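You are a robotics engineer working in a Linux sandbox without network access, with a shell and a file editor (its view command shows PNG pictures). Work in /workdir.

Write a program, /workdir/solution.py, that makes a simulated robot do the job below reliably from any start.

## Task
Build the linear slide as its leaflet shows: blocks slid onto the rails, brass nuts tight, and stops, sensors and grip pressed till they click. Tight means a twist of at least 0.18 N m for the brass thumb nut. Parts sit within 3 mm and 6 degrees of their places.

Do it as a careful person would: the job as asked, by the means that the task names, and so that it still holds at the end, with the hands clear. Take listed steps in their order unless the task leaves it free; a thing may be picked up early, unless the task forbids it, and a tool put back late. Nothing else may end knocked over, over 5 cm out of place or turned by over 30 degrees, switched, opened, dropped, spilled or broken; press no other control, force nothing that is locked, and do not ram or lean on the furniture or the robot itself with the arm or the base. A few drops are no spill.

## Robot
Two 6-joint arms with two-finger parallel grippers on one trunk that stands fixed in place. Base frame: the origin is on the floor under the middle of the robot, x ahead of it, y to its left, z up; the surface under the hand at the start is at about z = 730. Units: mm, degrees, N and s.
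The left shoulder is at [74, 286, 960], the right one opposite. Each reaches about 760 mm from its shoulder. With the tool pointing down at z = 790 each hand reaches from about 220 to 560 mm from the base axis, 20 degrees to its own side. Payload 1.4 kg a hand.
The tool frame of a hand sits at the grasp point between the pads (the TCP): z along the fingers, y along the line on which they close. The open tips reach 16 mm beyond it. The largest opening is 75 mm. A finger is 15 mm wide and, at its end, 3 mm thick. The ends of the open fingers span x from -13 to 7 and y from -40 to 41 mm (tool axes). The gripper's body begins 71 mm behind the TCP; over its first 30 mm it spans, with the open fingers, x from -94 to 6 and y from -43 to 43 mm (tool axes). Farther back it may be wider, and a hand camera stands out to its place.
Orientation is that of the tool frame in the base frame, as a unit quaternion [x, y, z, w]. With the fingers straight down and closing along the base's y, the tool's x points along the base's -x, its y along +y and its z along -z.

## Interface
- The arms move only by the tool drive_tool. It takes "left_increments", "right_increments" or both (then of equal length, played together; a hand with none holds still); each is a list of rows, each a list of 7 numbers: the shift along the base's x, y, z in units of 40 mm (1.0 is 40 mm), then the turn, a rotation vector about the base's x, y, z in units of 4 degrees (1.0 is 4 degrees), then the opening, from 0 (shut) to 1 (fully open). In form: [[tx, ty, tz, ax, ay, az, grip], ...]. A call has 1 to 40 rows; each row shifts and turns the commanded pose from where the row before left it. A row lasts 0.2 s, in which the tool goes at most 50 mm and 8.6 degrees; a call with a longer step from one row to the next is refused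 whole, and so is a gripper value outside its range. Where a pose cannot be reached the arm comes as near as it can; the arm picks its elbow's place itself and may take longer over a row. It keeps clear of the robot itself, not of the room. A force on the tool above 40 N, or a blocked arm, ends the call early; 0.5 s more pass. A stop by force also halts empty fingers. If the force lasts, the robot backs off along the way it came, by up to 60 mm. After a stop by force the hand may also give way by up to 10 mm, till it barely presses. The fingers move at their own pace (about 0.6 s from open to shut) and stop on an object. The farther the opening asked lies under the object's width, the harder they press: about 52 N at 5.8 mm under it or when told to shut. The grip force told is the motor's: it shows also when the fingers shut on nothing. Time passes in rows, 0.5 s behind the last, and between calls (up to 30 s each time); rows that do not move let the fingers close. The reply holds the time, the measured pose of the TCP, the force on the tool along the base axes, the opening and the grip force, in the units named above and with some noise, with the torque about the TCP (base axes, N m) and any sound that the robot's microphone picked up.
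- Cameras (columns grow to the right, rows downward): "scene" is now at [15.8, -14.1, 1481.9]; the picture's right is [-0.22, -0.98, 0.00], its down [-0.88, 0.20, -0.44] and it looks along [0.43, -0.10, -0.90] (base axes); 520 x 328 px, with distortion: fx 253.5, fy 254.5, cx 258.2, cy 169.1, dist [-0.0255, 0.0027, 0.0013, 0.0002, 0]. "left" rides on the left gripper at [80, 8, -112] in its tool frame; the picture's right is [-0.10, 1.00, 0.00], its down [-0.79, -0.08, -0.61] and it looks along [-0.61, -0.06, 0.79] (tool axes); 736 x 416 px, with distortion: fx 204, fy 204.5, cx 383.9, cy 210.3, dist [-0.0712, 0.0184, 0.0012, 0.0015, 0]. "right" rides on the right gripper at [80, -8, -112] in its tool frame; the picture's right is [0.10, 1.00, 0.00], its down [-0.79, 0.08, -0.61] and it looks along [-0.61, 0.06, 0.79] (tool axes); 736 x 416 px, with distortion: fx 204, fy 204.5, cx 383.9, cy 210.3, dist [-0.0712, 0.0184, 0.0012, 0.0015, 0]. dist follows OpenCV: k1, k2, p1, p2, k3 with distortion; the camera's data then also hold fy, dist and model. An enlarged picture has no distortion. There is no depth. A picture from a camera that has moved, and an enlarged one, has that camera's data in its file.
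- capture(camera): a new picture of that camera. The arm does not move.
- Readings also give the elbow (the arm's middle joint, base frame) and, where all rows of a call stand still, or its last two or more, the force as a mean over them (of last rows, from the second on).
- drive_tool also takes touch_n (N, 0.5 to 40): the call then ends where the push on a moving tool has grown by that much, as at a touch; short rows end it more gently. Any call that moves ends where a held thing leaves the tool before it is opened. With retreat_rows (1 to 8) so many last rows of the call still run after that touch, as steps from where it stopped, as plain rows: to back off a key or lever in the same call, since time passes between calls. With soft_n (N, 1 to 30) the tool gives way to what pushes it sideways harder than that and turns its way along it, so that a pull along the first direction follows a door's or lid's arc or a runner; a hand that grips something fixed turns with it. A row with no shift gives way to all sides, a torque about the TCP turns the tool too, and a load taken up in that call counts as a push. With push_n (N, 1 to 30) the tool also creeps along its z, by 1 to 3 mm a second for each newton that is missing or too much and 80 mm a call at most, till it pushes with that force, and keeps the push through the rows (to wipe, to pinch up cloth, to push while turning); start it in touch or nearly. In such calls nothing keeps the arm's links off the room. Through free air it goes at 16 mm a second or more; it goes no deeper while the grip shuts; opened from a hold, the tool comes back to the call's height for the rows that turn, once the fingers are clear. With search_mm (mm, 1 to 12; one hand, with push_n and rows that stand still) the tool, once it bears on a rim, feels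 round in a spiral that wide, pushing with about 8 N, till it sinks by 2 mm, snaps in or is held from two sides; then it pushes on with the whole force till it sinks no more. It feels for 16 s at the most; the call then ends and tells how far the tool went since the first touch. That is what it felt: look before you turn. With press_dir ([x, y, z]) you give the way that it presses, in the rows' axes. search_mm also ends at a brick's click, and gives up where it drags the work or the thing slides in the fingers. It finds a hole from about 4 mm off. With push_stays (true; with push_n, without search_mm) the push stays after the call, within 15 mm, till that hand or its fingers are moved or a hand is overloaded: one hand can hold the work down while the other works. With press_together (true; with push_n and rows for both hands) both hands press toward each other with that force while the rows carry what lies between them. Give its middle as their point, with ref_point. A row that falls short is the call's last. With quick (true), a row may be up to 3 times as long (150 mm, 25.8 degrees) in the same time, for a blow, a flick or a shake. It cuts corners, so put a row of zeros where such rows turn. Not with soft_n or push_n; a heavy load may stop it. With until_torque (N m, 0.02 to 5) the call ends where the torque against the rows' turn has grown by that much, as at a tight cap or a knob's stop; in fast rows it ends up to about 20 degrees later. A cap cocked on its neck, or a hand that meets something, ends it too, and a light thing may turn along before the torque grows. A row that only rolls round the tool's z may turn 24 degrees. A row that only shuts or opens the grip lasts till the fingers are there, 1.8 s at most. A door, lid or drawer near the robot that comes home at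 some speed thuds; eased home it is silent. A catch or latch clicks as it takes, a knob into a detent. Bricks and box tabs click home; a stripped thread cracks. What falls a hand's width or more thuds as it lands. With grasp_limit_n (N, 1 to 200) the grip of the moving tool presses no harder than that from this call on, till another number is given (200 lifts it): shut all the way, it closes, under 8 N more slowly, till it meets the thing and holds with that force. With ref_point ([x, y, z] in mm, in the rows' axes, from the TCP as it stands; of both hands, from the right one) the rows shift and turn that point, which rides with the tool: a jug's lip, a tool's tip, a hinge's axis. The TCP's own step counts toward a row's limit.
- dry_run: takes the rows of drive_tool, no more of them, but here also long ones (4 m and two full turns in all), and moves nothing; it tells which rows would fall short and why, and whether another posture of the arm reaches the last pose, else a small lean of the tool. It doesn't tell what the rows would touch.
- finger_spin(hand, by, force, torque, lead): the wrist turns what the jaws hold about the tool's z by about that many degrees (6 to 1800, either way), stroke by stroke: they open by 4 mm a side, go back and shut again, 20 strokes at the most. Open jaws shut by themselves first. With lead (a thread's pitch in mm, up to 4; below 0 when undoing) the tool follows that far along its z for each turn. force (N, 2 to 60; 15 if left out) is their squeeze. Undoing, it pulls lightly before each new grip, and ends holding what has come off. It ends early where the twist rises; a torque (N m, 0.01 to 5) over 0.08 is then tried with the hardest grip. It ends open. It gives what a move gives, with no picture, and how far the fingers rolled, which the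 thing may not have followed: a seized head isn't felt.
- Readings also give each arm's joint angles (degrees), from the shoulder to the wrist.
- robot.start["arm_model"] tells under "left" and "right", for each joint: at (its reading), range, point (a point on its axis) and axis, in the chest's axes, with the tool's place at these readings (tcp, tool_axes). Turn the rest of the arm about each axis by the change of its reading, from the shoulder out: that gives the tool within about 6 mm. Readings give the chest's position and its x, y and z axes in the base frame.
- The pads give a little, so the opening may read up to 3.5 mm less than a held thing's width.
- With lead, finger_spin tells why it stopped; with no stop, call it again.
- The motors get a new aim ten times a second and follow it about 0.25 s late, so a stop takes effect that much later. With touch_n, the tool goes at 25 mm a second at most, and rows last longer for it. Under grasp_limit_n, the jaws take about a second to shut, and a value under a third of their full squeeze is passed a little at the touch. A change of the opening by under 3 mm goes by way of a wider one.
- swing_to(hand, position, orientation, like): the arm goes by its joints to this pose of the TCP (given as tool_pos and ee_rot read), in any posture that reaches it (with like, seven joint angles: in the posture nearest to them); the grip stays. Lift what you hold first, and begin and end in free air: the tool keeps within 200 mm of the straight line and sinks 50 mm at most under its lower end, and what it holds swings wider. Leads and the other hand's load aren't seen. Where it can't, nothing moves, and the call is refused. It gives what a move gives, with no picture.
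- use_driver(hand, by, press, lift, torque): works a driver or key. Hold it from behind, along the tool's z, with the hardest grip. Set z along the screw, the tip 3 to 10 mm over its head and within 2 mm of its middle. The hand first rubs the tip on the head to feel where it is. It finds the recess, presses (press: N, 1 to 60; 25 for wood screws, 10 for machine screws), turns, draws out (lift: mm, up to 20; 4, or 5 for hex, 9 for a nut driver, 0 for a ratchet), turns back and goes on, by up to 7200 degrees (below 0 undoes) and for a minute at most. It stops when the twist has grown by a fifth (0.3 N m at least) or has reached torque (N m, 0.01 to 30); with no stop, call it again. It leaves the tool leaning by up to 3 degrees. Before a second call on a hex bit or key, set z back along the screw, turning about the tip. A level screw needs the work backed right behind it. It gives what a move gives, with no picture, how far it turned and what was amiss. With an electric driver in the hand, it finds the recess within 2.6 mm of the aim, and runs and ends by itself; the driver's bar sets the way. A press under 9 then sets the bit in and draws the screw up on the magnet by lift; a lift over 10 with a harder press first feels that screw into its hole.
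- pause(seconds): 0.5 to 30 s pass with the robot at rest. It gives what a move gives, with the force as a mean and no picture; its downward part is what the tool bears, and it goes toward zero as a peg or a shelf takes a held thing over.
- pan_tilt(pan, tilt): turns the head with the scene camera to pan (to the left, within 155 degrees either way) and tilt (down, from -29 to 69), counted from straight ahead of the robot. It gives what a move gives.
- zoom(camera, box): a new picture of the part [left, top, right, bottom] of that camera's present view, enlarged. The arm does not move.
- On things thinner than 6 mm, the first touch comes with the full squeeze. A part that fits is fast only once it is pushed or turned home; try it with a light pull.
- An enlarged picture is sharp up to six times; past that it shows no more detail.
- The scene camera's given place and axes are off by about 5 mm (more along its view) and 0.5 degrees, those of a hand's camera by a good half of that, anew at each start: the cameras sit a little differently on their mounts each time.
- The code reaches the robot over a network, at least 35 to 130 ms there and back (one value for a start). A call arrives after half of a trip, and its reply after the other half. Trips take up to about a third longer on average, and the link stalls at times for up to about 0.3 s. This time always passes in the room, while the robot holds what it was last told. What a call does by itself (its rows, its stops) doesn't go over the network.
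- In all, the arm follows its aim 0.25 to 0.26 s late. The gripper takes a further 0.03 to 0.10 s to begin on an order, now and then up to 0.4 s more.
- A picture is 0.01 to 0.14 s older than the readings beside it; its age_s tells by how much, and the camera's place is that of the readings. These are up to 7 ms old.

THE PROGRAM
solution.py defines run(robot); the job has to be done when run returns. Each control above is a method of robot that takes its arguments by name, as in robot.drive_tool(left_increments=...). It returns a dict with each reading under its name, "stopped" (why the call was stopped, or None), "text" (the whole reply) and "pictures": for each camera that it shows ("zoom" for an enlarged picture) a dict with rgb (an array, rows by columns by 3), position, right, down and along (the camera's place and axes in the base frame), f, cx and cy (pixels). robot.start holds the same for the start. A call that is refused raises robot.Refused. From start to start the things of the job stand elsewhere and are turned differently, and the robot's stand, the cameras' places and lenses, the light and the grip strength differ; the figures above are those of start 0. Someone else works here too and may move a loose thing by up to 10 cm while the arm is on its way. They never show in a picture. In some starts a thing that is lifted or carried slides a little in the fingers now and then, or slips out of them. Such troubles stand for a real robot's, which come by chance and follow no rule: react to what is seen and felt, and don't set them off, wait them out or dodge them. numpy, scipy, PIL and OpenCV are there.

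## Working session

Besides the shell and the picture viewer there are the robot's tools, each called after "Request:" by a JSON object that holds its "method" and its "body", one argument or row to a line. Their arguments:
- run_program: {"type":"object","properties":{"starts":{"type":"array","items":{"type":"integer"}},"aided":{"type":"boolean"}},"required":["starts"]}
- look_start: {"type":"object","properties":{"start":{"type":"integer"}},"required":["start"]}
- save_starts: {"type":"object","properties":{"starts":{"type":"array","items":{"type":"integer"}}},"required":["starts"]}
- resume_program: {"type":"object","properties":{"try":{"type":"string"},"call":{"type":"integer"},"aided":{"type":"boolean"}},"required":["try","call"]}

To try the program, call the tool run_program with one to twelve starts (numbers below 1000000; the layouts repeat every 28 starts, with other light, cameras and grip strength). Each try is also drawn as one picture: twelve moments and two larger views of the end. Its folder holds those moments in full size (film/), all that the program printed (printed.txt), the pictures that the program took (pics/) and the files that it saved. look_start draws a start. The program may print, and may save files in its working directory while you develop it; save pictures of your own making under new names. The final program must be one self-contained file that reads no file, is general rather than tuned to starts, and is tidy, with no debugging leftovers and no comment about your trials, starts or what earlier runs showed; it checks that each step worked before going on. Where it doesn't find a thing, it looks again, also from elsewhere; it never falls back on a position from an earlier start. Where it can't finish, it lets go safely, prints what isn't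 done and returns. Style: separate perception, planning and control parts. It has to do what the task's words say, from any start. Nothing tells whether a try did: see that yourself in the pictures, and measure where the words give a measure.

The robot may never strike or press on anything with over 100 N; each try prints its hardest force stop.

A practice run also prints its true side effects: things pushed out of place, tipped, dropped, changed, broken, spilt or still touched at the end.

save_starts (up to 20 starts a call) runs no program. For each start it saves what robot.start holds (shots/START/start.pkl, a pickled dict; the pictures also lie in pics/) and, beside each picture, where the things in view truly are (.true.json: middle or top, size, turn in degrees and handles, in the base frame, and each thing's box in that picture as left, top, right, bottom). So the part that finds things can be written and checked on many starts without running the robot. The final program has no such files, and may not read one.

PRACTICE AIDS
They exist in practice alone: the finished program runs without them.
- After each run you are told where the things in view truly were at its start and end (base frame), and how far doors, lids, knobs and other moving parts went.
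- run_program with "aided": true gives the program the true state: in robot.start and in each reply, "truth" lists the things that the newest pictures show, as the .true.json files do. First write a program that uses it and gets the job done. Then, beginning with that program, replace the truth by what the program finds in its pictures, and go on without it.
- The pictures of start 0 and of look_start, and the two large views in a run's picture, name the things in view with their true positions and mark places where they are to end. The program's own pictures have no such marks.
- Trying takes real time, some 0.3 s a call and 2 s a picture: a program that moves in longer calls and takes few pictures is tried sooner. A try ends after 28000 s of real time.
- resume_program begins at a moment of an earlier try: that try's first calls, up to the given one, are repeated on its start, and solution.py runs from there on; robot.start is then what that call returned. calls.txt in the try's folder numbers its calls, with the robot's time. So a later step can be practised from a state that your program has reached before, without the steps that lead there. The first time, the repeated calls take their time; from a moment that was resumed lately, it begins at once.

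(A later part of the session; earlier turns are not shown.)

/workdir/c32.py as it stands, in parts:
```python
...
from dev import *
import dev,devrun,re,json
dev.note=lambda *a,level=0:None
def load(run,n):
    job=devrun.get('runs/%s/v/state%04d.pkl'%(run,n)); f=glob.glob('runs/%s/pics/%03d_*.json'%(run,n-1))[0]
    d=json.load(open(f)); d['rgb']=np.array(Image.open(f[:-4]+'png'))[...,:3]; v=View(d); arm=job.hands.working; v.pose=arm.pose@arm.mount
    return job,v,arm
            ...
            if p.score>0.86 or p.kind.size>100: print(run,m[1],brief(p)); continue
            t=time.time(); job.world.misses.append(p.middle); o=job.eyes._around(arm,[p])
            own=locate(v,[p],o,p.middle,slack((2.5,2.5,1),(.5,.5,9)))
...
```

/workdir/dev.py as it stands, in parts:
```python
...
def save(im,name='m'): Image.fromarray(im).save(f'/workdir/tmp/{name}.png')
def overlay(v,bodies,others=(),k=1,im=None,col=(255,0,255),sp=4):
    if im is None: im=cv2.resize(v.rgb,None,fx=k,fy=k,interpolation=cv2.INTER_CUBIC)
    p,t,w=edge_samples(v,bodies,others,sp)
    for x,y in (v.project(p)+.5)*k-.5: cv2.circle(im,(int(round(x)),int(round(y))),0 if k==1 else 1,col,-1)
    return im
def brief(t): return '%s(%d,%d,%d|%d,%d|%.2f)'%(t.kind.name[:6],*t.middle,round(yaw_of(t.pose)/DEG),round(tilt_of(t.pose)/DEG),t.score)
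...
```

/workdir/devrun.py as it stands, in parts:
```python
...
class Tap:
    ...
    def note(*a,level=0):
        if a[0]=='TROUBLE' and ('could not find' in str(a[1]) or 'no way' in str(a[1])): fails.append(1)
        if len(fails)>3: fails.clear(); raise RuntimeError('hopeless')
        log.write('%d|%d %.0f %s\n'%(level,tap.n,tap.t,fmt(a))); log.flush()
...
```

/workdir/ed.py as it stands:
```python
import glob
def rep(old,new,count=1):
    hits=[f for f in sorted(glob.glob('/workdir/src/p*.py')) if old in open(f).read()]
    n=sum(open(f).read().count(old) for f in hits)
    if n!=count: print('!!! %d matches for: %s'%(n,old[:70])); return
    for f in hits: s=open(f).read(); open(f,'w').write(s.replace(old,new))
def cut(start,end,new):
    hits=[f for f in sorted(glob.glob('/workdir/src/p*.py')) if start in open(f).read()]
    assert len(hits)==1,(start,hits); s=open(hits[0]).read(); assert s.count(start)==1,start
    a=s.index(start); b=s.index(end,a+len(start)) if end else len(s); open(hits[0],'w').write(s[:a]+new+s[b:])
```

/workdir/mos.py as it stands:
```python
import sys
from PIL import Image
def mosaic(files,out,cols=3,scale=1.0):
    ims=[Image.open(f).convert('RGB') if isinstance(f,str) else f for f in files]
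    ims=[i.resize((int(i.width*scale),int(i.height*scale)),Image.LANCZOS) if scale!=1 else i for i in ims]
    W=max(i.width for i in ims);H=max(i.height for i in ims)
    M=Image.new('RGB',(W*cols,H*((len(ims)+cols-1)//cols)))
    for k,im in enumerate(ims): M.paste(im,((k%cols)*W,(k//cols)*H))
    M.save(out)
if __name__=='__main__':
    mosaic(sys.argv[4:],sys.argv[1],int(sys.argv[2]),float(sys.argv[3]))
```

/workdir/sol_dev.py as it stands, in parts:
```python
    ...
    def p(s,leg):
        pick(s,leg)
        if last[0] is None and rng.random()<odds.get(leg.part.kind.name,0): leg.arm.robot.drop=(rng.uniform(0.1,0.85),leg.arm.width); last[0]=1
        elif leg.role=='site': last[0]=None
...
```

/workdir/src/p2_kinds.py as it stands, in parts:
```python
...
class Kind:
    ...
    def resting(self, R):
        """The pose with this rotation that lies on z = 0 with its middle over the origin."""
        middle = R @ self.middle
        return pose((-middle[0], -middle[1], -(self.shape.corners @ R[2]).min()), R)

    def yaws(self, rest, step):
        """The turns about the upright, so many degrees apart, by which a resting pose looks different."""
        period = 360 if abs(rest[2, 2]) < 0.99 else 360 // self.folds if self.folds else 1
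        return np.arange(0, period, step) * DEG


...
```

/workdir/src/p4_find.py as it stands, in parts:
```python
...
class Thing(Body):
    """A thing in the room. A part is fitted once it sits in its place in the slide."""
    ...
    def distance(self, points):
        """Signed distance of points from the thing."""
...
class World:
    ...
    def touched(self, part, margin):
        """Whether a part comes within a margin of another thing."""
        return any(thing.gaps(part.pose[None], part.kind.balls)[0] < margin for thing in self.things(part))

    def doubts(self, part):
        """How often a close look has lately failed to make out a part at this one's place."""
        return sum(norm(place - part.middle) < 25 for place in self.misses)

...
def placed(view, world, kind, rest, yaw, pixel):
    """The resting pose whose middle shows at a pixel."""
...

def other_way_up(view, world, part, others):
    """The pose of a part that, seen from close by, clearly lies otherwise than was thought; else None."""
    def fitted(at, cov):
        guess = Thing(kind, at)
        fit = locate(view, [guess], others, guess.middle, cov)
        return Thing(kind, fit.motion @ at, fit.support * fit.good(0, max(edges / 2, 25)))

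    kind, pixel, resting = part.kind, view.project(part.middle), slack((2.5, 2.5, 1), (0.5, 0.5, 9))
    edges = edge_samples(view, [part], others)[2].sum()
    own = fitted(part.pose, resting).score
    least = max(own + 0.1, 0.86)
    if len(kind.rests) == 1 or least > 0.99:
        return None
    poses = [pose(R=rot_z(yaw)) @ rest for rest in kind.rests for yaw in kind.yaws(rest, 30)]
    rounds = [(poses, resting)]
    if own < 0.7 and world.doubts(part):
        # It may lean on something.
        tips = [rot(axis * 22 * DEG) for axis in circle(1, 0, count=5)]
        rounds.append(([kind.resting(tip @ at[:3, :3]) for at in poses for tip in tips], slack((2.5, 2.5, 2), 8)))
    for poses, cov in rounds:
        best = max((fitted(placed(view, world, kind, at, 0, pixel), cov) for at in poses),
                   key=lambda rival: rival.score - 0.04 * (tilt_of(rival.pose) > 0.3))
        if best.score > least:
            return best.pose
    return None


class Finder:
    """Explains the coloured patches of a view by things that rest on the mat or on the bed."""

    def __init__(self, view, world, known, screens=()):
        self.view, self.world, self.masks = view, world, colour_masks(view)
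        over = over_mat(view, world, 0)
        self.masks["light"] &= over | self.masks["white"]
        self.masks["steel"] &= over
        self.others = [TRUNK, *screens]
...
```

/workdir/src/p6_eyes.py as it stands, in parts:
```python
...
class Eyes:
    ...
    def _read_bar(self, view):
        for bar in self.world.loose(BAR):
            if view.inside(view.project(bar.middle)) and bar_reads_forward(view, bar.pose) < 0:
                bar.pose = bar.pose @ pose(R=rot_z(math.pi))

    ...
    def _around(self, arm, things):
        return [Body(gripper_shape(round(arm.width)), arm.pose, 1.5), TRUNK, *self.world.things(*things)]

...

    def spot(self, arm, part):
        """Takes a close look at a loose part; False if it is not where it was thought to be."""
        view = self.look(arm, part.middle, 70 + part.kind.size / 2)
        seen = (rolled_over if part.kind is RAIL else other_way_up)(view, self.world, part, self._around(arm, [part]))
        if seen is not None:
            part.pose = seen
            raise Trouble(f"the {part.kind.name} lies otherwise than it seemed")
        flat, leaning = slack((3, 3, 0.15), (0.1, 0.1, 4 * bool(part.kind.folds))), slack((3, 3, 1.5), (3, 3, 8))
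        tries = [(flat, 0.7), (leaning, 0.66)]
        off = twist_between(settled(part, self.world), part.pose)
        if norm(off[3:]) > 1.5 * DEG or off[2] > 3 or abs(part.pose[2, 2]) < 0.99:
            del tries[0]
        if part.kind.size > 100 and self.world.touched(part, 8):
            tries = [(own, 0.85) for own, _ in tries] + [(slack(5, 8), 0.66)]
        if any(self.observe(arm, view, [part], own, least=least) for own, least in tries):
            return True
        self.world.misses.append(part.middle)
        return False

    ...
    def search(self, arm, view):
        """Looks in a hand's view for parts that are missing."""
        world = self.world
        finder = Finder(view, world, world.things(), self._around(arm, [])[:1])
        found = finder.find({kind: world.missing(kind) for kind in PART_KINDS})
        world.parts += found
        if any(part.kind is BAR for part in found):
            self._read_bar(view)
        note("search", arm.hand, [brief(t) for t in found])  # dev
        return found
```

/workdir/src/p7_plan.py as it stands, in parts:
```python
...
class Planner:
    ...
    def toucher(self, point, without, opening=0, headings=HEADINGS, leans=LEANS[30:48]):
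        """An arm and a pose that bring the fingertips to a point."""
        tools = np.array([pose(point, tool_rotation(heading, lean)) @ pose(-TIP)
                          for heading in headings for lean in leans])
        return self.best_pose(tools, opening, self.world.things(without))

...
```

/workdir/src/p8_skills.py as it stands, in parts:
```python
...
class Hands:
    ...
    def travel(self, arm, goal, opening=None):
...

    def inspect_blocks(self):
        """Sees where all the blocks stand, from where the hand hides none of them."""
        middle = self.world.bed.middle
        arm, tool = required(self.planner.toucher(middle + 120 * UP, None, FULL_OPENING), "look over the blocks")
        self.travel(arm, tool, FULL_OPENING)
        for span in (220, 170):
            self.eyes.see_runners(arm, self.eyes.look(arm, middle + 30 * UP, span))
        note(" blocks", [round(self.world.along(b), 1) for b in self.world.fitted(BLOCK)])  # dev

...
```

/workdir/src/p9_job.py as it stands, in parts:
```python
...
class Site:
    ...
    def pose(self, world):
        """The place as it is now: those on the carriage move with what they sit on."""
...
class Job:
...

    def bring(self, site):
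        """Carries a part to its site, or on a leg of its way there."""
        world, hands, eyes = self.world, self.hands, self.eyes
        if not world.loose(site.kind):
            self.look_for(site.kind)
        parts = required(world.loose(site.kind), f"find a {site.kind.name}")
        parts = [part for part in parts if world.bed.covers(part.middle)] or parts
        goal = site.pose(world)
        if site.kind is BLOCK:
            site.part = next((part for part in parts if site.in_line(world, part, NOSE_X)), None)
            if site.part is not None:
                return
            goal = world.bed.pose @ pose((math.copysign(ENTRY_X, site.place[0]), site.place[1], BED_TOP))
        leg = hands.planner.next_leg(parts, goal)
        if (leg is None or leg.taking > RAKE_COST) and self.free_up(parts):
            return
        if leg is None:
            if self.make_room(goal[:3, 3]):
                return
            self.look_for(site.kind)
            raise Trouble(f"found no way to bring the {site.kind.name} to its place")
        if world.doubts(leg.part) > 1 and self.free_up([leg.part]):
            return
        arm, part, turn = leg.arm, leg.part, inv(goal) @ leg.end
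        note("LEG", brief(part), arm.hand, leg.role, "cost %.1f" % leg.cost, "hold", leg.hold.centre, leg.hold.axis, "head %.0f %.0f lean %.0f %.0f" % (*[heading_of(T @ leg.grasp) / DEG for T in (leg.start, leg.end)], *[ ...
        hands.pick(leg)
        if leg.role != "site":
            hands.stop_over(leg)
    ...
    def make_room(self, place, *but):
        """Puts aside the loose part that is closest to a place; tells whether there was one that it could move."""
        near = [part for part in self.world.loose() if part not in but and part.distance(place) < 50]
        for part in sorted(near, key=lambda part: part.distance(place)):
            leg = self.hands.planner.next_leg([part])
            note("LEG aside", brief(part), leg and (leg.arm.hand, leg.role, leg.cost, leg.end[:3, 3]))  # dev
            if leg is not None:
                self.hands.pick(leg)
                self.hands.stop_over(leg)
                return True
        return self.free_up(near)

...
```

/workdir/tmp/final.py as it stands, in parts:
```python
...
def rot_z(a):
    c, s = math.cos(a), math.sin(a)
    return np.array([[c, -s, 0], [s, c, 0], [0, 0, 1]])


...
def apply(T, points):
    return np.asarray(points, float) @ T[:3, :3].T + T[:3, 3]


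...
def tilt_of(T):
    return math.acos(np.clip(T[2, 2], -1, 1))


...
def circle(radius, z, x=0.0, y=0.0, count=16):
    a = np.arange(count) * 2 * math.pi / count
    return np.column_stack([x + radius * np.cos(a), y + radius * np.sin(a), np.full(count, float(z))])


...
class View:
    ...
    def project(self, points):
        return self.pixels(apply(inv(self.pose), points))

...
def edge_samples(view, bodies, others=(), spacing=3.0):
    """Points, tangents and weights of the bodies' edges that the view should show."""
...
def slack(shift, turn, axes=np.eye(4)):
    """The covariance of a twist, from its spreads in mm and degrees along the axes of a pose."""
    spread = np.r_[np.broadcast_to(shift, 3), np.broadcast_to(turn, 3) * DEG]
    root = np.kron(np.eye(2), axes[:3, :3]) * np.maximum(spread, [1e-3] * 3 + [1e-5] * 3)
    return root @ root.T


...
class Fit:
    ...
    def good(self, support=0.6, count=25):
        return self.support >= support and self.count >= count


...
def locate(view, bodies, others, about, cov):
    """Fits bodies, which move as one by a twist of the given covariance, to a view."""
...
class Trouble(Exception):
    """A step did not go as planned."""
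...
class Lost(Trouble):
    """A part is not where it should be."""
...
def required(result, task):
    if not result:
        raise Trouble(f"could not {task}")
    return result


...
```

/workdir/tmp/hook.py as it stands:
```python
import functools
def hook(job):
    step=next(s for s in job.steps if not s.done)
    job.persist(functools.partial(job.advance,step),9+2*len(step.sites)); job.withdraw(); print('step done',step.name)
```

```bash
cd /workdir && cat show.py; ls runs/039_start49/pics | grep png | sed -n 58,72p | tr '\n' ' '; sed -n 249,255p runs/039_start49/calls.txt; cat dev.py | head -60
```

```text
"""show.py run_dir call... : overlays of the fits at these calls"""
from dev import *
import devrun
from mos import mosaic
@functools.lru_cache(None)
def pics(d):
    P=sorted((int(os.path.basename(p).split('_')[0]),p) for p in glob.glob(d+'/pics/*.png')); P=[p for n,p in P if n]
    C=[int(l.split()[0]) for l in open(d+'/calls.txt') if l.split()[3] in('zoom','capture')]
    return dict(zip(C[::-1],P[::-1]))
def load(d,f):
    a=devrun.get(f); n=int(os.path.basename(f)[:4]); a[0].rgb=np.array(Image.open(pics(d)[n]).convert('RGB')); return a
if __name__=='__main__':
    d=glob.glob('runs/'+sys.argv[1])[0]; ims=[]
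    for n in map(int,sys.argv[2:]):
        n=max(m for m in pics(d) if m<=n)
        im=np.array(Image.open(pics(d)[n]).convert('RGB')); im=(255*(im/255.)**.7).astype(np.uint8)
        for f in glob.glob(d+'/v/%04d_*.pkl'%n):
            a=load(d,f)
            if len(a)>2: overlay(a[0],a[1],a[2]+[Body(gripper_shape(round(a[4])),a[3])],im=im,col=(0,255,255) if 'held' in f else (255,255,0) if 'meas' in f else (255,0,255))
        cv2.putText(im,str(n),(5,18),0,.6,(255,255,255),2); ims.append(Image.fromarray(im))
    mosaic(ims,'tmp/m.png',2 if len(ims)>1 else 1)
215_zoom.png 222_zoom.png 224_zoom.png 230_zoom.png 237_zoom.png 240_zoom.png 246_zoom.png 249_zoom.png 252_zoom.png 258_zoom.png 260_zoom.png 262_zoom.png 264_zoom.png 267_zoom.png 273_zoom.png 249 358.5 s drive_tool
250 364.9 s drive_tool
251 365.7 s swing_to
252 367.3 s drive_tool
253 367.3 s zoom
254 374.7 s drive_tool
255 375.5 s swing_to
import json,pickle,sys,glob,os,time
from PIL import Image
for f in sorted(glob.glob('/workdir/src/p*.py')): exec(compile(open(f).read(),f,'exec'))
np.set_printoptions(precision=2,suppress=True,linewidth=170)
def load_pic(png):
    d=json.load(open(png[:-4]+'.json')); d['rgb']=np.array(Image.open(png).convert('RGB')); return d
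def save(im,name='m'): Image.fromarray(im).save(f'/workdir/tmp/{name}.png')
def overlay(v,bodies,others=(),k=1,im=None,col=(255,0,255),sp=4):
    if im is None: im=cv2.resize(v.rgb,None,fx=k,fy=k,interpolation=cv2.INTER_CUBIC)
    p,t,w=edge_samples(v,bodies,others,sp)
    for x,y in (v.project(p)+.5)*k-.5: cv2.circle(im,(int(round(x)),int(round(y))),0 if k==1 else 1,col,-1)
    return im
def brief(t): return '%s(%d,%d,%d|%d,%d|%.2f)'%(t.kind.name[:6],*t.middle,round(yaw_of(t.pose)/DEG),round(tilt_of(t.pose)/DEG),t.score)
def note(*a,level=0): print(*a)
def dump(*a): pass
World.misses=[];World.stale=False
```

```bash
cd /workdir && sed -i "s|; f=glob.glob('runs/%s/pics/%03d_\*.json'%(run,n-1))\[0\]||; s|^    d=json.load(open(f)).*v=View(d);|    v=View(load_pic(pics('runs/'+run)[n]));|; s|^import dev,devrun,re,json|import dev,devrun,re,json\nfrom show import pics|" c32.py && (./P c32.py 037 038 > tmp/o0 2>&1 & ./P c32.py 039 > tmp/o1 2>&1; wait); cat tmp/o0 tmp/o1 | grep own | cut -c1-230
```

```text
037_start24 433 stop(423,-111,741|-161,90|0.83) own 0.82 stop(424,-110,738|-180,180|1.00) 1s ['TROUBLE the stop is not where it was seen', 'TROUBLE the stop lies otherwise than it seemed']
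037_start24 480 stop(422,-117,744|42,66|0.72) own 0.60 False 3s ['TROUBLE the stop lies otherwise than it seemed', ' closed 22.00 24']
037_start33 740 nut(276,-104,737|0,0|0.75) own 0.58 nut(275,-104,740|54,41|1.00) 1s ['TROUBLE the nut is not where it was seen', 'TROUBLE the nut is not where it was seen']
037_start33 745 nut(275,-102,737|0,0|0.69) own 0.70 nut(272,-105,740|56,41|1.00) 1s ['TROUBLE the nut is not where it was seen', ' closed 24.50 25.50']
037_start33 752 nut(273,-106,742|-87,90|0.72) own 0.57 nut(274,-104,740|53,41|1.00) 1s [' closed 24.50 25.50', ' closed 24.70 25.50']
037_start33 884 nut(276,-104,737|0,0|0.67) own 0.61 nut(275,-104,740|53,41|1.00) 1s ['TROUBLE the nut is not where it was seen', 'TROUBLE the nut is not where it was seen']
037_start33 889 nut(275,-102,737|0,0|0.71) own 0.58 nut(274,-103,740|54,41|1.00) 1s ['TROUBLE the nut is not where it was seen', 'TROUBLE the nut is not where it was seen']
037_start33 896 nut(274,-104,737|0,0|0.76) own 0.66 nut(274,-104,740|52,41|1.00) 1s ['TROUBLE the nut is not where it was seen', 'TROUBLE the nut is not where it was seen']
037_start33 903 nut(274,-103,737|0,0|0.79) own 0.76 nut(274,-104,740|52,41|1.00) 1s ['TROUBLE the nut is not where it was seen', 'TROUBLE the nut is not where it was seen']
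037_start33 928 nut(274,-103,737|0,0|0.72) own 0.66 nut(273,-104,740|52,41|1.00) 1s ['TROUBLE the nut is not where it was seen', 'TROUBLE the nut is not where it was seen']
037_start33 951 nut(274,-102,737|0,0|0.72) own 0.60 nut(274,-103,740|53,41|1.00) 1s ['TROUBLE the nut is not where it was seen']
037_start37 92 block(536,-387,740|10,0|0.78) own 0.92 False 0s [' closed 33.80 34', ' closed 33.80 34']
037_start38 567 nut(528,-316,737|-180,180|0.83) own 0.84 False 1s [' closed 24.80 25.50', ' closed 24.80 25.50']
037_start38 832 nut(346,221,737|0,0|0.85) own 0.95 False 0s [' closed 24.40 25.50', ' closed 24.80 26']
038_start27 598 nut(186,-155,737|0,0|0.82) own 1.00 False 0s ['TROUBLE the nut is not where it was seen', ' closed 24.60 25.50']
038_start27 609 nut(186,-155,737|0,0|0.82) own 1.00 False 0s [' closed 24.60 25.50', ' closed 24.60 26']
039_start49 253 block(494,-96,750|-157,127|0.71) own 0.80 False 3s [' closed 33.80 34', 'TROUBLE could not push the block']
039_start52 852 grip(359,406,742|119,90|0.68) own 0.91 False 1s [' closed 24.20 26', ' closed 27.80 28']
039_start53 800 nut(293,97,737|0,0|0.85) own 0.98 False 0s [' closed 24.90 25.50', ' closed 24.90 26']
039_start54 441 block(514,-318,746|114,90|0.80) own 0.92 False 0s [' closed 33.80 34', 'TROUBLE the block slipped out of the fingers']
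039_start54 638 block(515,-320,746|-66,90|0.75) own 0.79 False 1s ['TROUBLE the block is not where it was seen', 'TROUBLE the block lies otherwise than it seemed']
039_start54 645 block(526,58,755|86,0|0.66) own 0.62 block(520,61,766|84,2|1.00) 11s ['TROUBLE the block lies otherwise than it seemed', ' closed 33.80 34']
039_start54 999 stop(601,-120,741|88,90|0.82) own 0.73 False 1s ['TROUBLE the stop is not where it was seen', 'TROUBLE the stop is not where it was seen']
039_start55 265 block(482,-67,740|93,0|0.83) own 0.93 False 0s [' closed 33.80 34', ' closed 33.80 34']
039_start57 585 nut(252,-80,737|0,0|0.85) own 0.91 False 0s ['TROUBLE the nut lies otherwise than it seemed', ' closed 24.40 25.50']
039_start57 723 nut(444,-254,737|0,0|0.84) own 0.80 nut(445,-253,740|-115,41|1.00) 1s ['TROUBLE the nut is not where it was seen', ' closed 24.80 25.50']
039_start57 866 nut(254,127,737|0,0|0.80) own 0.83 False 1s ['TROUBLE the nut lies otherwise than it seemed', ' closed 24.80 25.50']
039_start58 184 block(500,-210,750|-153,127|0.69) own 0.79 False 2s [' closed 33.70 34', 'TROUBLE could not push the block']
```

```bash
cd /workdir && cat > tmp/e.py <<'E'
from ed import *
rep('''    if own < 0.7 and world.doubts(part):
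''','''    if (own < 0.7 and world.doubts(part)) or (max(own, part.score) < 0.85 and world.touched(part, 8)):
''')
rep('''        world.parts += found
        if any(part.kind is BAR for part in found):
            self._read_bar(view)
''','''        world.parts += found
        for part in found:
            if part.kind is BAR:
                self._read_bar(view)
            elif part.score < 0.85:
                self._rethink(arm, view, part)
''')
rep('''    def spot(self, arm, part):
''','''    def _rethink(self, arm, view, part):
        """Tries the other ways in which a part can lie; tells whether one of them fits the view better."""
        seen = (rolled_over if part.kind is RAIL else other_way_up)(view, self.world, part, self._around(arm, [part]))
        if seen is not None:
            part.pose = seen
        return seen is not None

    def spot(self, arm, part):
''')
rep('''        seen = (rolled_over if part.kind is RAIL else other_way_up)(view, self.world, part, self._around(arm, [part]))
        if seen is not None:
            part.pose = seen
            raise Trouble(''','''        if self._rethink(arm, view, part):
            raise Trouble(''')
rep('''        note("search", arm.hand, [brief(t) for t in found])  # dev
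        return found
''','''        note("search", arm.hand, [brief(t) for t in found])  # dev
''')
rep('''    def inspect_blocks(self):
        """Sees where all the blocks stand, from where the hand hides none of them."""
        middle = self.world.bed.middle
        arm, tool = required(self.planner.toucher(middle + 120 * UP, None, FULL_OPENING), "look over the blocks")
        self.travel(arm, tool, FULL_OPENING)
''','''    def hover(self, point):
        """Brings the tips of an open hand to a point, to look from there; gives the arm."""
        arm, tool = required(self.planner.toucher(point, None, FULL_OPENING), "get a view from above")
        self.travel(arm, tool, FULL_OPENING)
        return arm

    def inspect_blocks(self):
        """Sees where all the blocks stand, from where the hand hides none of them."""
        middle = self.world.bed.middle
        arm = self.hover(middle + 120 * UP)
''')
rep('''    def bring(self, site):
''','''    def examine(self, parts):
        """Takes a close look at those of the parts that were only poorly made out."""
        for part in parts:
            if part.score < 0.85 and TRUNK.distance(part.middle + 80 * UP) > 60:
                if not self.eyes.spot(self.hands.hover(part.middle + 60 * UP), part):
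                    raise Lost(part, "is not where it was seen")

    def bring(self, site):
''')
rep('''        if leg is None:
            if self.make_room(goal[:3, 3]):
''','''        if leg is None:
            self.examine(parts)
            if self.make_room(goal[:3, 3]):
''')
rep('''        for part in sorted(near, key=lambda part: part.distance(place)):
''','''        self.examine(near)
        for part in sorted(near, key=lambda part: part.distance(place)):
''')
E
./P tmp/e.py; sed -i 's/job.world.misses.append(p.middle); /job.world.misses=[]; /' c32.py; (./P c32.py 037 038 > tmp/o0 2>&1 & ./P c32.py 039 > tmp/o1 2>&1; wait); cat tmp/o0 tmp/o1 | grep own | grep -v start33| cut -c1-130
```

```text
037_start24 433 stop(423,-111,741|-161,90|0.83) own 0.82 stop(424,-110,738|-180,180|1.00) 1s ['TROUBLE the stop is not where it wa
037_start24 480 stop(422,-117,744|42,66|0.72) own 0.60 False 3s ['TROUBLE the stop lies otherwise than it seemed', ' closed 22.00 
037_start37 92 block(536,-387,740|10,0|0.78) own 0.92 False 0s [' closed 33.80 34', ' closed 33.80 34']
037_start38 567 nut(528,-316,737|-180,180|0.83) own 0.84 False 1s [' closed 24.80 25.50', ' closed 24.80 25.50']
037_start38 832 nut(346,221,737|0,0|0.85) own 0.95 False 0s [' closed 24.40 25.50', ' closed 24.80 26']
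038_start27 598 nut(186,-155,737|0,0|0.82) own 1.00 False 0s ['TROUBLE the nut is not where it was seen', ' closed 24.60 25.50']
038_start27 609 nut(186,-155,737|0,0|0.82) own 1.00 False 0s [' closed 24.60 25.50', ' closed 24.60 26']
039_start49 253 block(494,-96,750|-157,127|0.71) own 0.80 block(499,-110,755|-66,146|1.00) 13s [' closed 33.80 34', 'TROUBLE could
039_start52 852 grip(359,406,742|119,90|0.68) own 0.91 False 0s [' closed 24.20 26', ' closed 27.80 28']
039_start53 800 nut(293,97,737|0,0|0.85) own 0.98 False 0s [' closed 24.90 25.50', ' closed 24.90 26']
039_start54 441 block(514,-318,746|114,90|0.80) own 0.92 False 0s [' closed 33.80 34', 'TROUBLE the block slipped out of the finge
039_start54 638 block(515,-320,746|-66,90|0.75) own 0.79 False 1s ['TROUBLE the block is not where it was seen', 'TROUBLE the bloc
039_start54 645 block(526,58,755|86,0|0.66) own 0.62 block(520,61,766|84,2|1.00) 12s ['TROUBLE the block lies otherwise than it se
039_start54 999 stop(601,-120,741|88,90|0.82) own 0.73 stop(601,-120,742|177,88|1.00) 3s ['TROUBLE the stop is not where it was se
039_start55 265 block(482,-67,740|93,0|0.83) own 0.93 False 0s [' closed 33.80 34', ' closed 33.80 34']
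039_start57 585 nut(252,-80,737|0,0|0.85) own 0.91 False 0s ['TROUBLE the nut lies otherwise than it seemed', ' closed 24.40 25.50
039_start57 723 nut(444,-254,737|0,0|0.84) own 0.80 nut(445,-253,740|-115,41|1.00) 1s ['TROUBLE the nut is not where it was seen',
039_start57 866 nut(254,127,737|0,0|0.80) own 0.83 False 1s ['TROUBLE the nut lies otherwise than it seemed', ' closed 24.80 25.50
039_start58 184 block(500,-210,750|-153,127|0.69) own 0.79 block(499,-209,749|27,35|1.00) 12s [' closed 33.70 34', 'TROUBLE could 
```

```bash
cd /workdir && cat > tmp/c.py <<'E'
from c32 import *
ims=[]
for run,n in (('039_start49',253),('039_start58',184),('039_start54',638),('039_start54',999)):
    job,v,arm=load(run,n); w=job.world; p=w.parts[-1]; o=job.eyes._around(arm,[p]); k=p.kind; px=v.project(p.middle)
    poses=[pose(R=rot_z(y))@r for r in k.rests for y in k.yaws(r,30)]; tips=[rot(a*22*DEG) for a in circle(1,0,count=5)]
    R=[]
    for at in [k.resting(t@a[:3,:3]) for a in poses for t in tips]:
        g=Thing(k,placed(v,w,k,at,0,px)); f=locate(v,[g],o,g.middle,slack((2.5,2.5,2),8)); R.append((f.support,f.count,Thing(k,f.motion@g.pose)))
    R.sort(key=lambda r:-r[1]*(r[0]-.7)); print(run)
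    for s,c,t in R[:7]: print('  %.2f %d'%(s,c),brief(t))
    x,y=px.astype(int); ims.append(cv2.resize(cv2.getRectSubPix(overlay(v,[R[0][2]],o,k=2),(400,400),(2.*x,2.*y)),(400,400)))
save(np.hstack(ims))
E
PYTHONPATH=. ./P tmp/c.py
```

```text
Traceback (most recent call last):
  File "/workdir/tmp/c.py", line 1, in <module>
    from c32 import *
  File "/workdir/c32.py", line 2, in <module>
    from dev import *
  File "/workdir/dev.py", line 3, in <module>
    for f in sorted(glob.glob('/workdir/src/p*.py')): exec(compile(open(f).read(),f,'exec'))
                                                      ~~~~^^^^^^^^^^^^^^^^^^^^^^^^^^^^^^^^^^
  File "/workdir/src/p0_head.py", line 11, in <module>
    import cv2
ModuleNotFoundError: No module named 'cv2'
```

View /workdir/tmp/m.png

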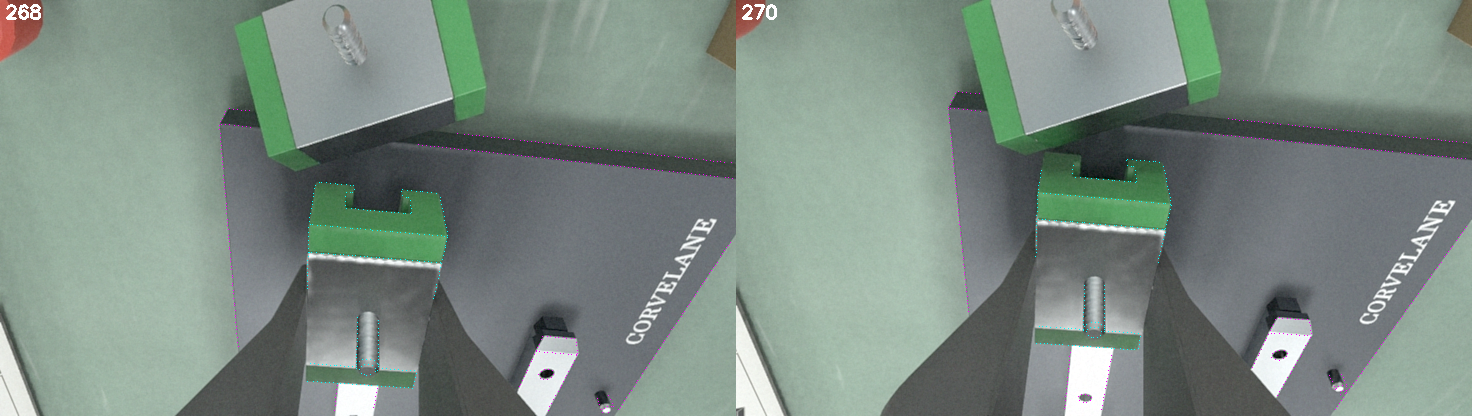

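```bash
cd /workdir && ./P tmp/c.py
```

```text
039_start49
  0.93 212 block(493,-94,750|24,35|1.00)
  0.92 208 block(493,-94,749|23,35|1.00)
  0.91 211 block(493,-95,751|24,37|1.00)
  0.89 204 block(493,-95,750|25,35|1.00)
  0.84 250 block(493,-94,750|23,35|1.00)
  0.87 208 block(493,-95,752|24,38|1.00)
  1.00 74 block(499,-112,758|-66,150|1.00)
039_start58
  0.91 199 block(499,-209,749|27,35|1.00)
  0.93 177 block(499,-209,749|27,35|1.00)
  0.90 164 block(499,-208,747|26,34|1.00)
  0.86 161 block(498,-210,753|26,38|1.00)
  0.83 95 block(502,-215,755|-156,156|1.00)
  0.79 106 block(497,-211,759|-132,129|1.00)
  0.92 43 block(498,-213,757|-152,143|1.00)
039_start54
  0.78 35 block(510,-320,751|114,105|1.00)
  0.73 55 block(514,-321,751|113,17|1.00)
  0.73 39 block(512,-320,752|114,72|1.00)
  0.71 61 block(506,-321,756|-70,93|1.00)
  0.72 21 block(508,-320,753|116,109|1.00)
  0.00 0 block(505,-321,757|58,135|1.00)
  0.00 0 block(506,-321,756|122,146|1.00)
039_start54
  0.88 40 stop(601,-120,742|177,88|1.00)
  0.84 38 stop(601,-120,742|173,88|1.00)
  0.83 32 stop(601,-119,742|11,87|1.00)
  0.79 44 stop(601,-120,742|-174,91|1.00)
  0.81 33 stop(601,-119,742|17,87|1.00)
  0.77 47 stop(601,-120,742|-6,92|1.00)
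  0.76 39 stop(600,-120,743|-176,90|1.00)
```

View /workdir/tmp/m.png

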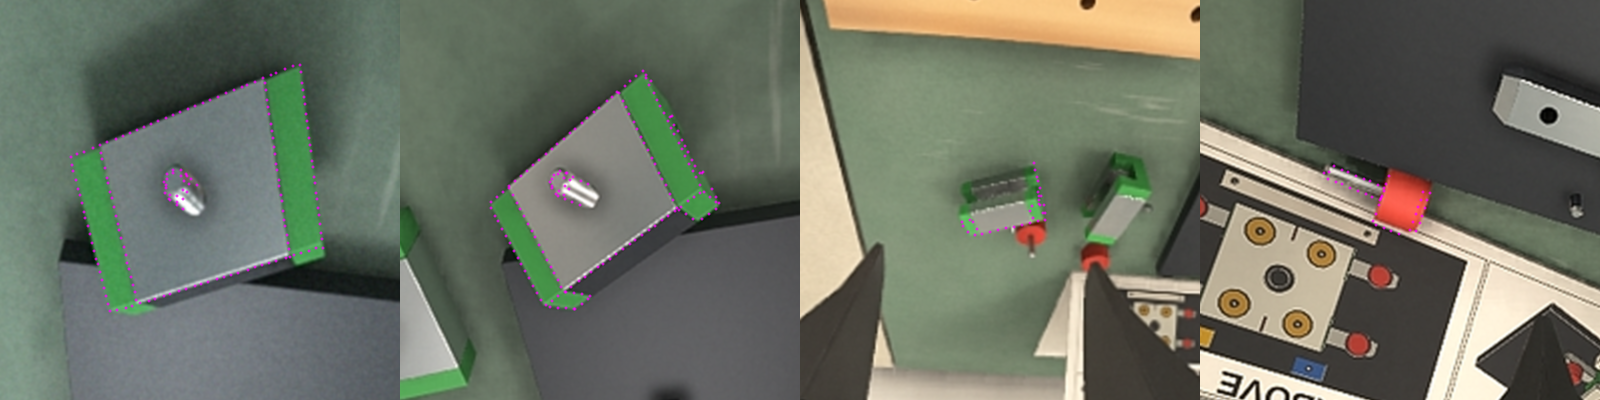

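```bash
cd /workdir && grep -n "class Fit" -A22 src/p3_view.py
```

```text
157:class Fit:
158-    """A twist about a point that lays edges on a picture, with the share of them that it shows and their number."""
159-
160-    def __init__(self, about, twist, cov, weights=np.zeros(0), found=np.zeros(0)):
161-        self.twist, self.cov, self.motion, self.found = twist, cov, motion_about(about, twist), found
162-        self.count = float(weights.sum())
163-        self.support = float(weights @ found) / max(self.count, 1)
164-
165-    def good(self, support=0.6, count=25):
166-        return self.support >= support and self.count >= count
167-
168-
169-def align(view, samples, about, cov, twist, reaches):
170-    """Refines a twist, searching so many pixels to each side of the edges in each round."""
171-    home, home_tangents, weights = samples
172-    prior, first = np.linalg.inv(cov), twist
173-    for reach in reaches:
174-        pull = prior @ (twist - first * (reach > 2))
175-        motion = motion_about(about, twist)
176-        points = apply(motion, home)
177-        pixels, normals = image_edges(view, points, home_tangents @ motion[:3, :3].T)
178-        J = np.einsum("ni,nij->nj", normals, pixel_rates(view, points, about + twist[:3]))
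179-        offsets, quality = match_edges(view, pixels, normals, reach)
```

```bash
cd /workdir && cat > tmp/e.py <<'E'
from ed import *
cut('def other_way_up(view, world, part, others):','class Finder:','''def other_way_up(view, world, part, others):
    """The pose of a part that, seen from close by, clearly lies otherwise than was thought; else None."""
    def fitted(at, cov):
        fit = locate(view, [Thing(kind, at)], others, apply(at, kind.middle), cov)
        return fit.support * fit.good(0, max(edges / 2, 25)), fit.count, fit.motion @ at

    kind, pixel, resting = part.kind, view.project(part.middle), slack((2.5, 2.5, 1), (0.5, 0.5, 9))
    edges = edge_samples(view, [part], others)[2].sum()
    own = fitted(part.pose, resting)[0]
    least = max(own + 0.1, 0.86)
    if len(kind.rests) == 1 or least > 0.99:
        return None
    poses = [pose(R=rot_z(yaw)) @ rest for rest in kind.rests for yaw in kind.yaws(rest, 30)]
    rounds = [(poses, resting)]
    if (own < 0.7 and world.doubts(part)) or (max(own, part.score) < 0.85 and world.touched(part, 8)):
        # It may lean on something.
        tips = [rot(axis * 22 * DEG) for axis in circle(1, 0, count=5)]
        rounds.append(([kind.resting(tip @ at[:3, :3]) for at in poses for tip in tips], slack((2.5, 2.5, 2), 8)))
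    for poses, cov in rounds:
        fits = (fitted(placed(view, world, kind, at, 0, pixel), cov) for at in poses)
        rivals = [(count * (support - 0.7 - 0.04 * (tilt_of(at) > 0.3)), at) for support, count, at in fits
                  if support > least]
        if rivals:
            return max(rivals, key=lambda rival: rival[0])[1]
    return None


''')
E
./P tmp/e.py; grep -n "^class Finder" -B4 src/p4_find.py;  (./P c32.py 037 038 > tmp/o0 2>&1 & ./P c32.py 039 > tmp/o1 2>&1; wait); cat tmp/o0 tmp/o1 | grep own | grep -v False | cut -c1-110
```

```text
321-            return max(rivals, key=lambda rival: rival[0])[1]
322-    return None
323-
324-
325:class Finder:
037_start24 433 stop(423,-111,741|-161,90|0.83) own 0.82 stop(424,-110,738|-180,180|1.00) 0s ['TROUBLE the sto
037_start33 740 nut(276,-104,737|0,0|0.75) own 0.58 nut(275,-104,740|54,41|1.00) 0s ['TROUBLE the nut is not w
037_start33 745 nut(275,-102,737|0,0|0.69) own 0.70 nut(272,-105,740|56,41|1.00) 0s ['TROUBLE the nut is not w
037_start33 752 nut(273,-106,742|-87,90|0.72) own 0.57 nut(274,-104,740|53,41|1.00) 0s [' closed 24.50 25.50',
037_start33 884 nut(276,-104,737|0,0|0.67) own 0.61 nut(275,-104,740|53,41|1.00) 0s ['TROUBLE the nut is not w
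037_start33 889 nut(275,-102,737|0,0|0.71) own 0.58 nut(274,-103,740|54,41|1.00) 0s ['TROUBLE the nut is not w
037_start33 896 nut(274,-104,737|0,0|0.76) own 0.66 nut(274,-104,740|52,41|1.00) 0s ['TROUBLE the nut is not w
037_start33 903 nut(274,-103,737|0,0|0.79) own 0.76 nut(274,-104,740|52,41|1.00) 0s ['TROUBLE the nut is not w
037_start33 928 nut(274,-103,737|0,0|0.72) own 0.66 nut(273,-104,740|52,41|1.00) 0s ['TROUBLE the nut is not w
037_start33 951 nut(274,-102,737|0,0|0.72) own 0.60 nut(274,-103,740|53,41|1.00) 0s ['TROUBLE the nut is not w
039_start49 253 block(494,-96,750|-157,127|0.71) own 0.80 block(493,-94,750|24,35|1.00) 10s [' closed 33.80 34
039_start54 645 block(526,58,755|86,0|0.66) own 0.62 block(520,62,767|85,1|1.00) 8s ['TROUBLE the block lies o
039_start54 999 stop(601,-120,741|88,90|0.82) own 0.73 stop(601,-120,742|177,88|1.00) 2s ['TROUBLE the stop is
039_start57 723 nut(444,-254,737|0,0|0.84) own 0.80 nut(445,-253,740|-115,41|1.00) 0s ['TROUBLE the nut is not
039_start58 184 block(500,-210,750|-153,127|0.69) own 0.79 block(499,-209,749|27,35|1.00) 7s [' closed 33.70 3
```

Request:
{"method": "resume_program", "body": {
  "try": "039_start49",
  "call": 253
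}}

```text
start 49: the program ran to its end; ended at 716 s after 257 calls; force stops 0; side effects: none; picture: runs/043_start49/film.png
truly, at the start (base frame, mm): slide bed middle [455.0, 78.0, 742.0], turned -90.0 degrees; slide rail middle [319.0, 184.0, 737.0], turned 93.0 degrees; slide rail middle [252.0, 155.0, 737.0], turned -82.0 degrees; runner block middle [516.0, -143.0, 751.0], turned -34.0 degrees; runner block middle [599.0, -259.0, 751.0], turned 127.0 degrees; runner block middle [239.0, -55.0, 751.0], turned 67.0 degrees; runner block middle [293.0, -330.0, 751.0], turned -24.0 degrees; slide table middle [561.0, 400.0, 748.0], turned -96.0 degrees; white scale bar middle [455.0, 416.0, 737.0], turned -88.0 degrees; brass thumb nut middle [300.0, -49.0, 737.0], turned 167.0 degrees; red end stop middle [447.0, -158.0, 749.0], turned -167.0 degrees; brass thumb nut middle [307.0, -170.0, 737.0], turned 103.0 degrees; red end stop middle [448.0, -275.0, 749.0], turned -39.0 degrees; brass thumb nut middle [502.0, -234.0, 737.0], turned 0.0 degrees; red end stop middle [278.0, -253.0, 749.0], turned 81.0 degrees; brass thumb nut middle [441.0, -210.0, 737.0], turned -94.0 degrees
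truly, at the end (base frame, mm): slide bed middle [455.0, 78.0, 742.0], turned -90.0 degrees; slide rail middle [419.0, 78.0, 751.0], turned -90.0 degrees; slide rail middle [491.0, 78.0, 751.0], turned -90.0 degrees; runner block middle [491.0, 107.0, 767.0], turned -90.0 degrees; runner block middle [419.0, 50.0, 767.0], turned -90.0 degrees; runner block middle [419.0, 106.0, 767.0], turned 91.0 degrees; runner block middle [491.0, 51.0, 767.0], turned 90.0 degrees; slide table middle [561.0, 400.0, 748.0], turned -96.0 degrees; white scale bar middle [455.0, 416.0, 737.0], turned -88.0 degrees; brass thumb nut middle [300.0, -49.0, 737.0], turned 167.0 degrees; red end stop middle [447.0, -158.0, 749.0], turned -167.0 degrees; brass thumb nut middle [307.0, -170.0, 737.0], turned 103.0 degrees; red end stop middle [448.0, -275.0, 749.0], turned -39.0 degrees; brass thumb nut middle [502.0, -234.0, 737.0], turned 0.0 degrees; red end stop middle [278.0, -253.0, 749.0], turned 81.0 degrees; brass thumb nut middle [441.0, -210.0, 737.0], turned -94.0 degrees
step done blocks
calls 510 sim 716 real 288
```

```bash
cd /workdir && ./L 043_start49 200 600 'LEG|TROUBLE|RAKE|search' | cut -c1-170 | head -20; rm -f tmp/fast; mv tmp/hook.py tmp/hook.off; cp -r src old/src_044; python build.py; ./P -c "
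import importlib.util as u; s=u.spec_from_file_location('f','tmp/final.py'); m=u.module_from_spec(s); s.loader.exec_module(m); print('ok')"; awk 'length>120' tmp/final.py | wc -l; cat build.py; cat J N T
```

```text
253 0 LEG block(287,-323,740|156,0|0.96) right site cost 2.6 hold [0. 0. 14.] y head -24 90 lean 5 5 [488.26 -49.69 744.]
278 405 TROUBLE the block lies otherwise than it seemed
282 422 LEG aside block(498,-101,748|21,35|0.71) ('right', 'ground', np.float64(2.0113310725572098), array([580., -200., 730.]))
350 514 LEG block(236,-47,741|67,0|0.99) left site cost 4.0 hold [0. 0. 14.] y head -113 -90 lean 40 40 [418.11 218.8 744.]
418 600 LEG block(577,-200,741|90,0|0.71) right site cost 2.6 hold [0. 0. 14.] y head 90 90 lean 20 20 [416.26 -49.19 744.]
/workdir/tmp/final.py 3025 lines; too long: []
ok
0
import glob,sys
out=''.join(l for f in sorted(glob.glob('/workdir/src/p*.py')) for l in open(f) if not l.rstrip().endswith('# dev'))
p=sys.argv[1] if len(sys.argv)>1 else '/workdir/tmp/final.py'
open(p,'w').write(out); compile(out,p,'exec')
print(p,len(out.splitlines()),'lines; too long:',[i+1 for i,l in enumerate(out.splitlines()) if len(l)>120])
#!/bin/bash
./L $1 0 9999 'jog|square|TARGET|TROUBLE|STOPPED|pop|settle' | awk '$3=="square"{sq=$0;seen=1;next} !seen{next} $3=="jog"{printf "%.1f:%.1f/%s ",$4,$5,$6; z=$7; j=1; next} j{print "z",z; print "   "sq; j=0} $3!="settle"{print $0} END{print "\nend",sq}'
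#!/bin/bash
# N run : nut summary
./L $1 0 9000 'strokes|gap|turned|square|SITE (nut|grip|blue|yel)' | awk '{k=$3; if(k=="strokes"){printf "\n%s S %s %.0f/%.0f:",$1,substr($4,1,1),$5,$7} else if(k=="gap"){printf " g%s",$4} else if(k=="turned"){printf " %s:%s",$4,substr($6,2)} else if(k=="square"){s=$4 $5 $6 $7; split(s,a,/[][,]/); if(p!="square"){printf "\n%s sq",$1;c=0}; if(c++%4==0)printf " %s:%s%s%s%s",$1,a[2],a[3],a[4],a[5]} else {printf "\n%s %s",$1,$4}; p=k}' | sed 's/np.float64//g'; echo
#!/bin/bash
# T run from to [pattern] : level 0+1 log, short
awk -F'[| ]' -v a=$2 -v b=$3 '$1<2 && $2>=a && $2<=b' runs/$1/log.txt | grep -E "${4:-trim|follow}" | cut -c3-250 | sed -E 's/ +/ /g; s/ lead \[.*//; s/\[ /[/g; s/ \]/]/g; s/-?0\.(0[0-9]?)?([] ])/0\2/g'
```

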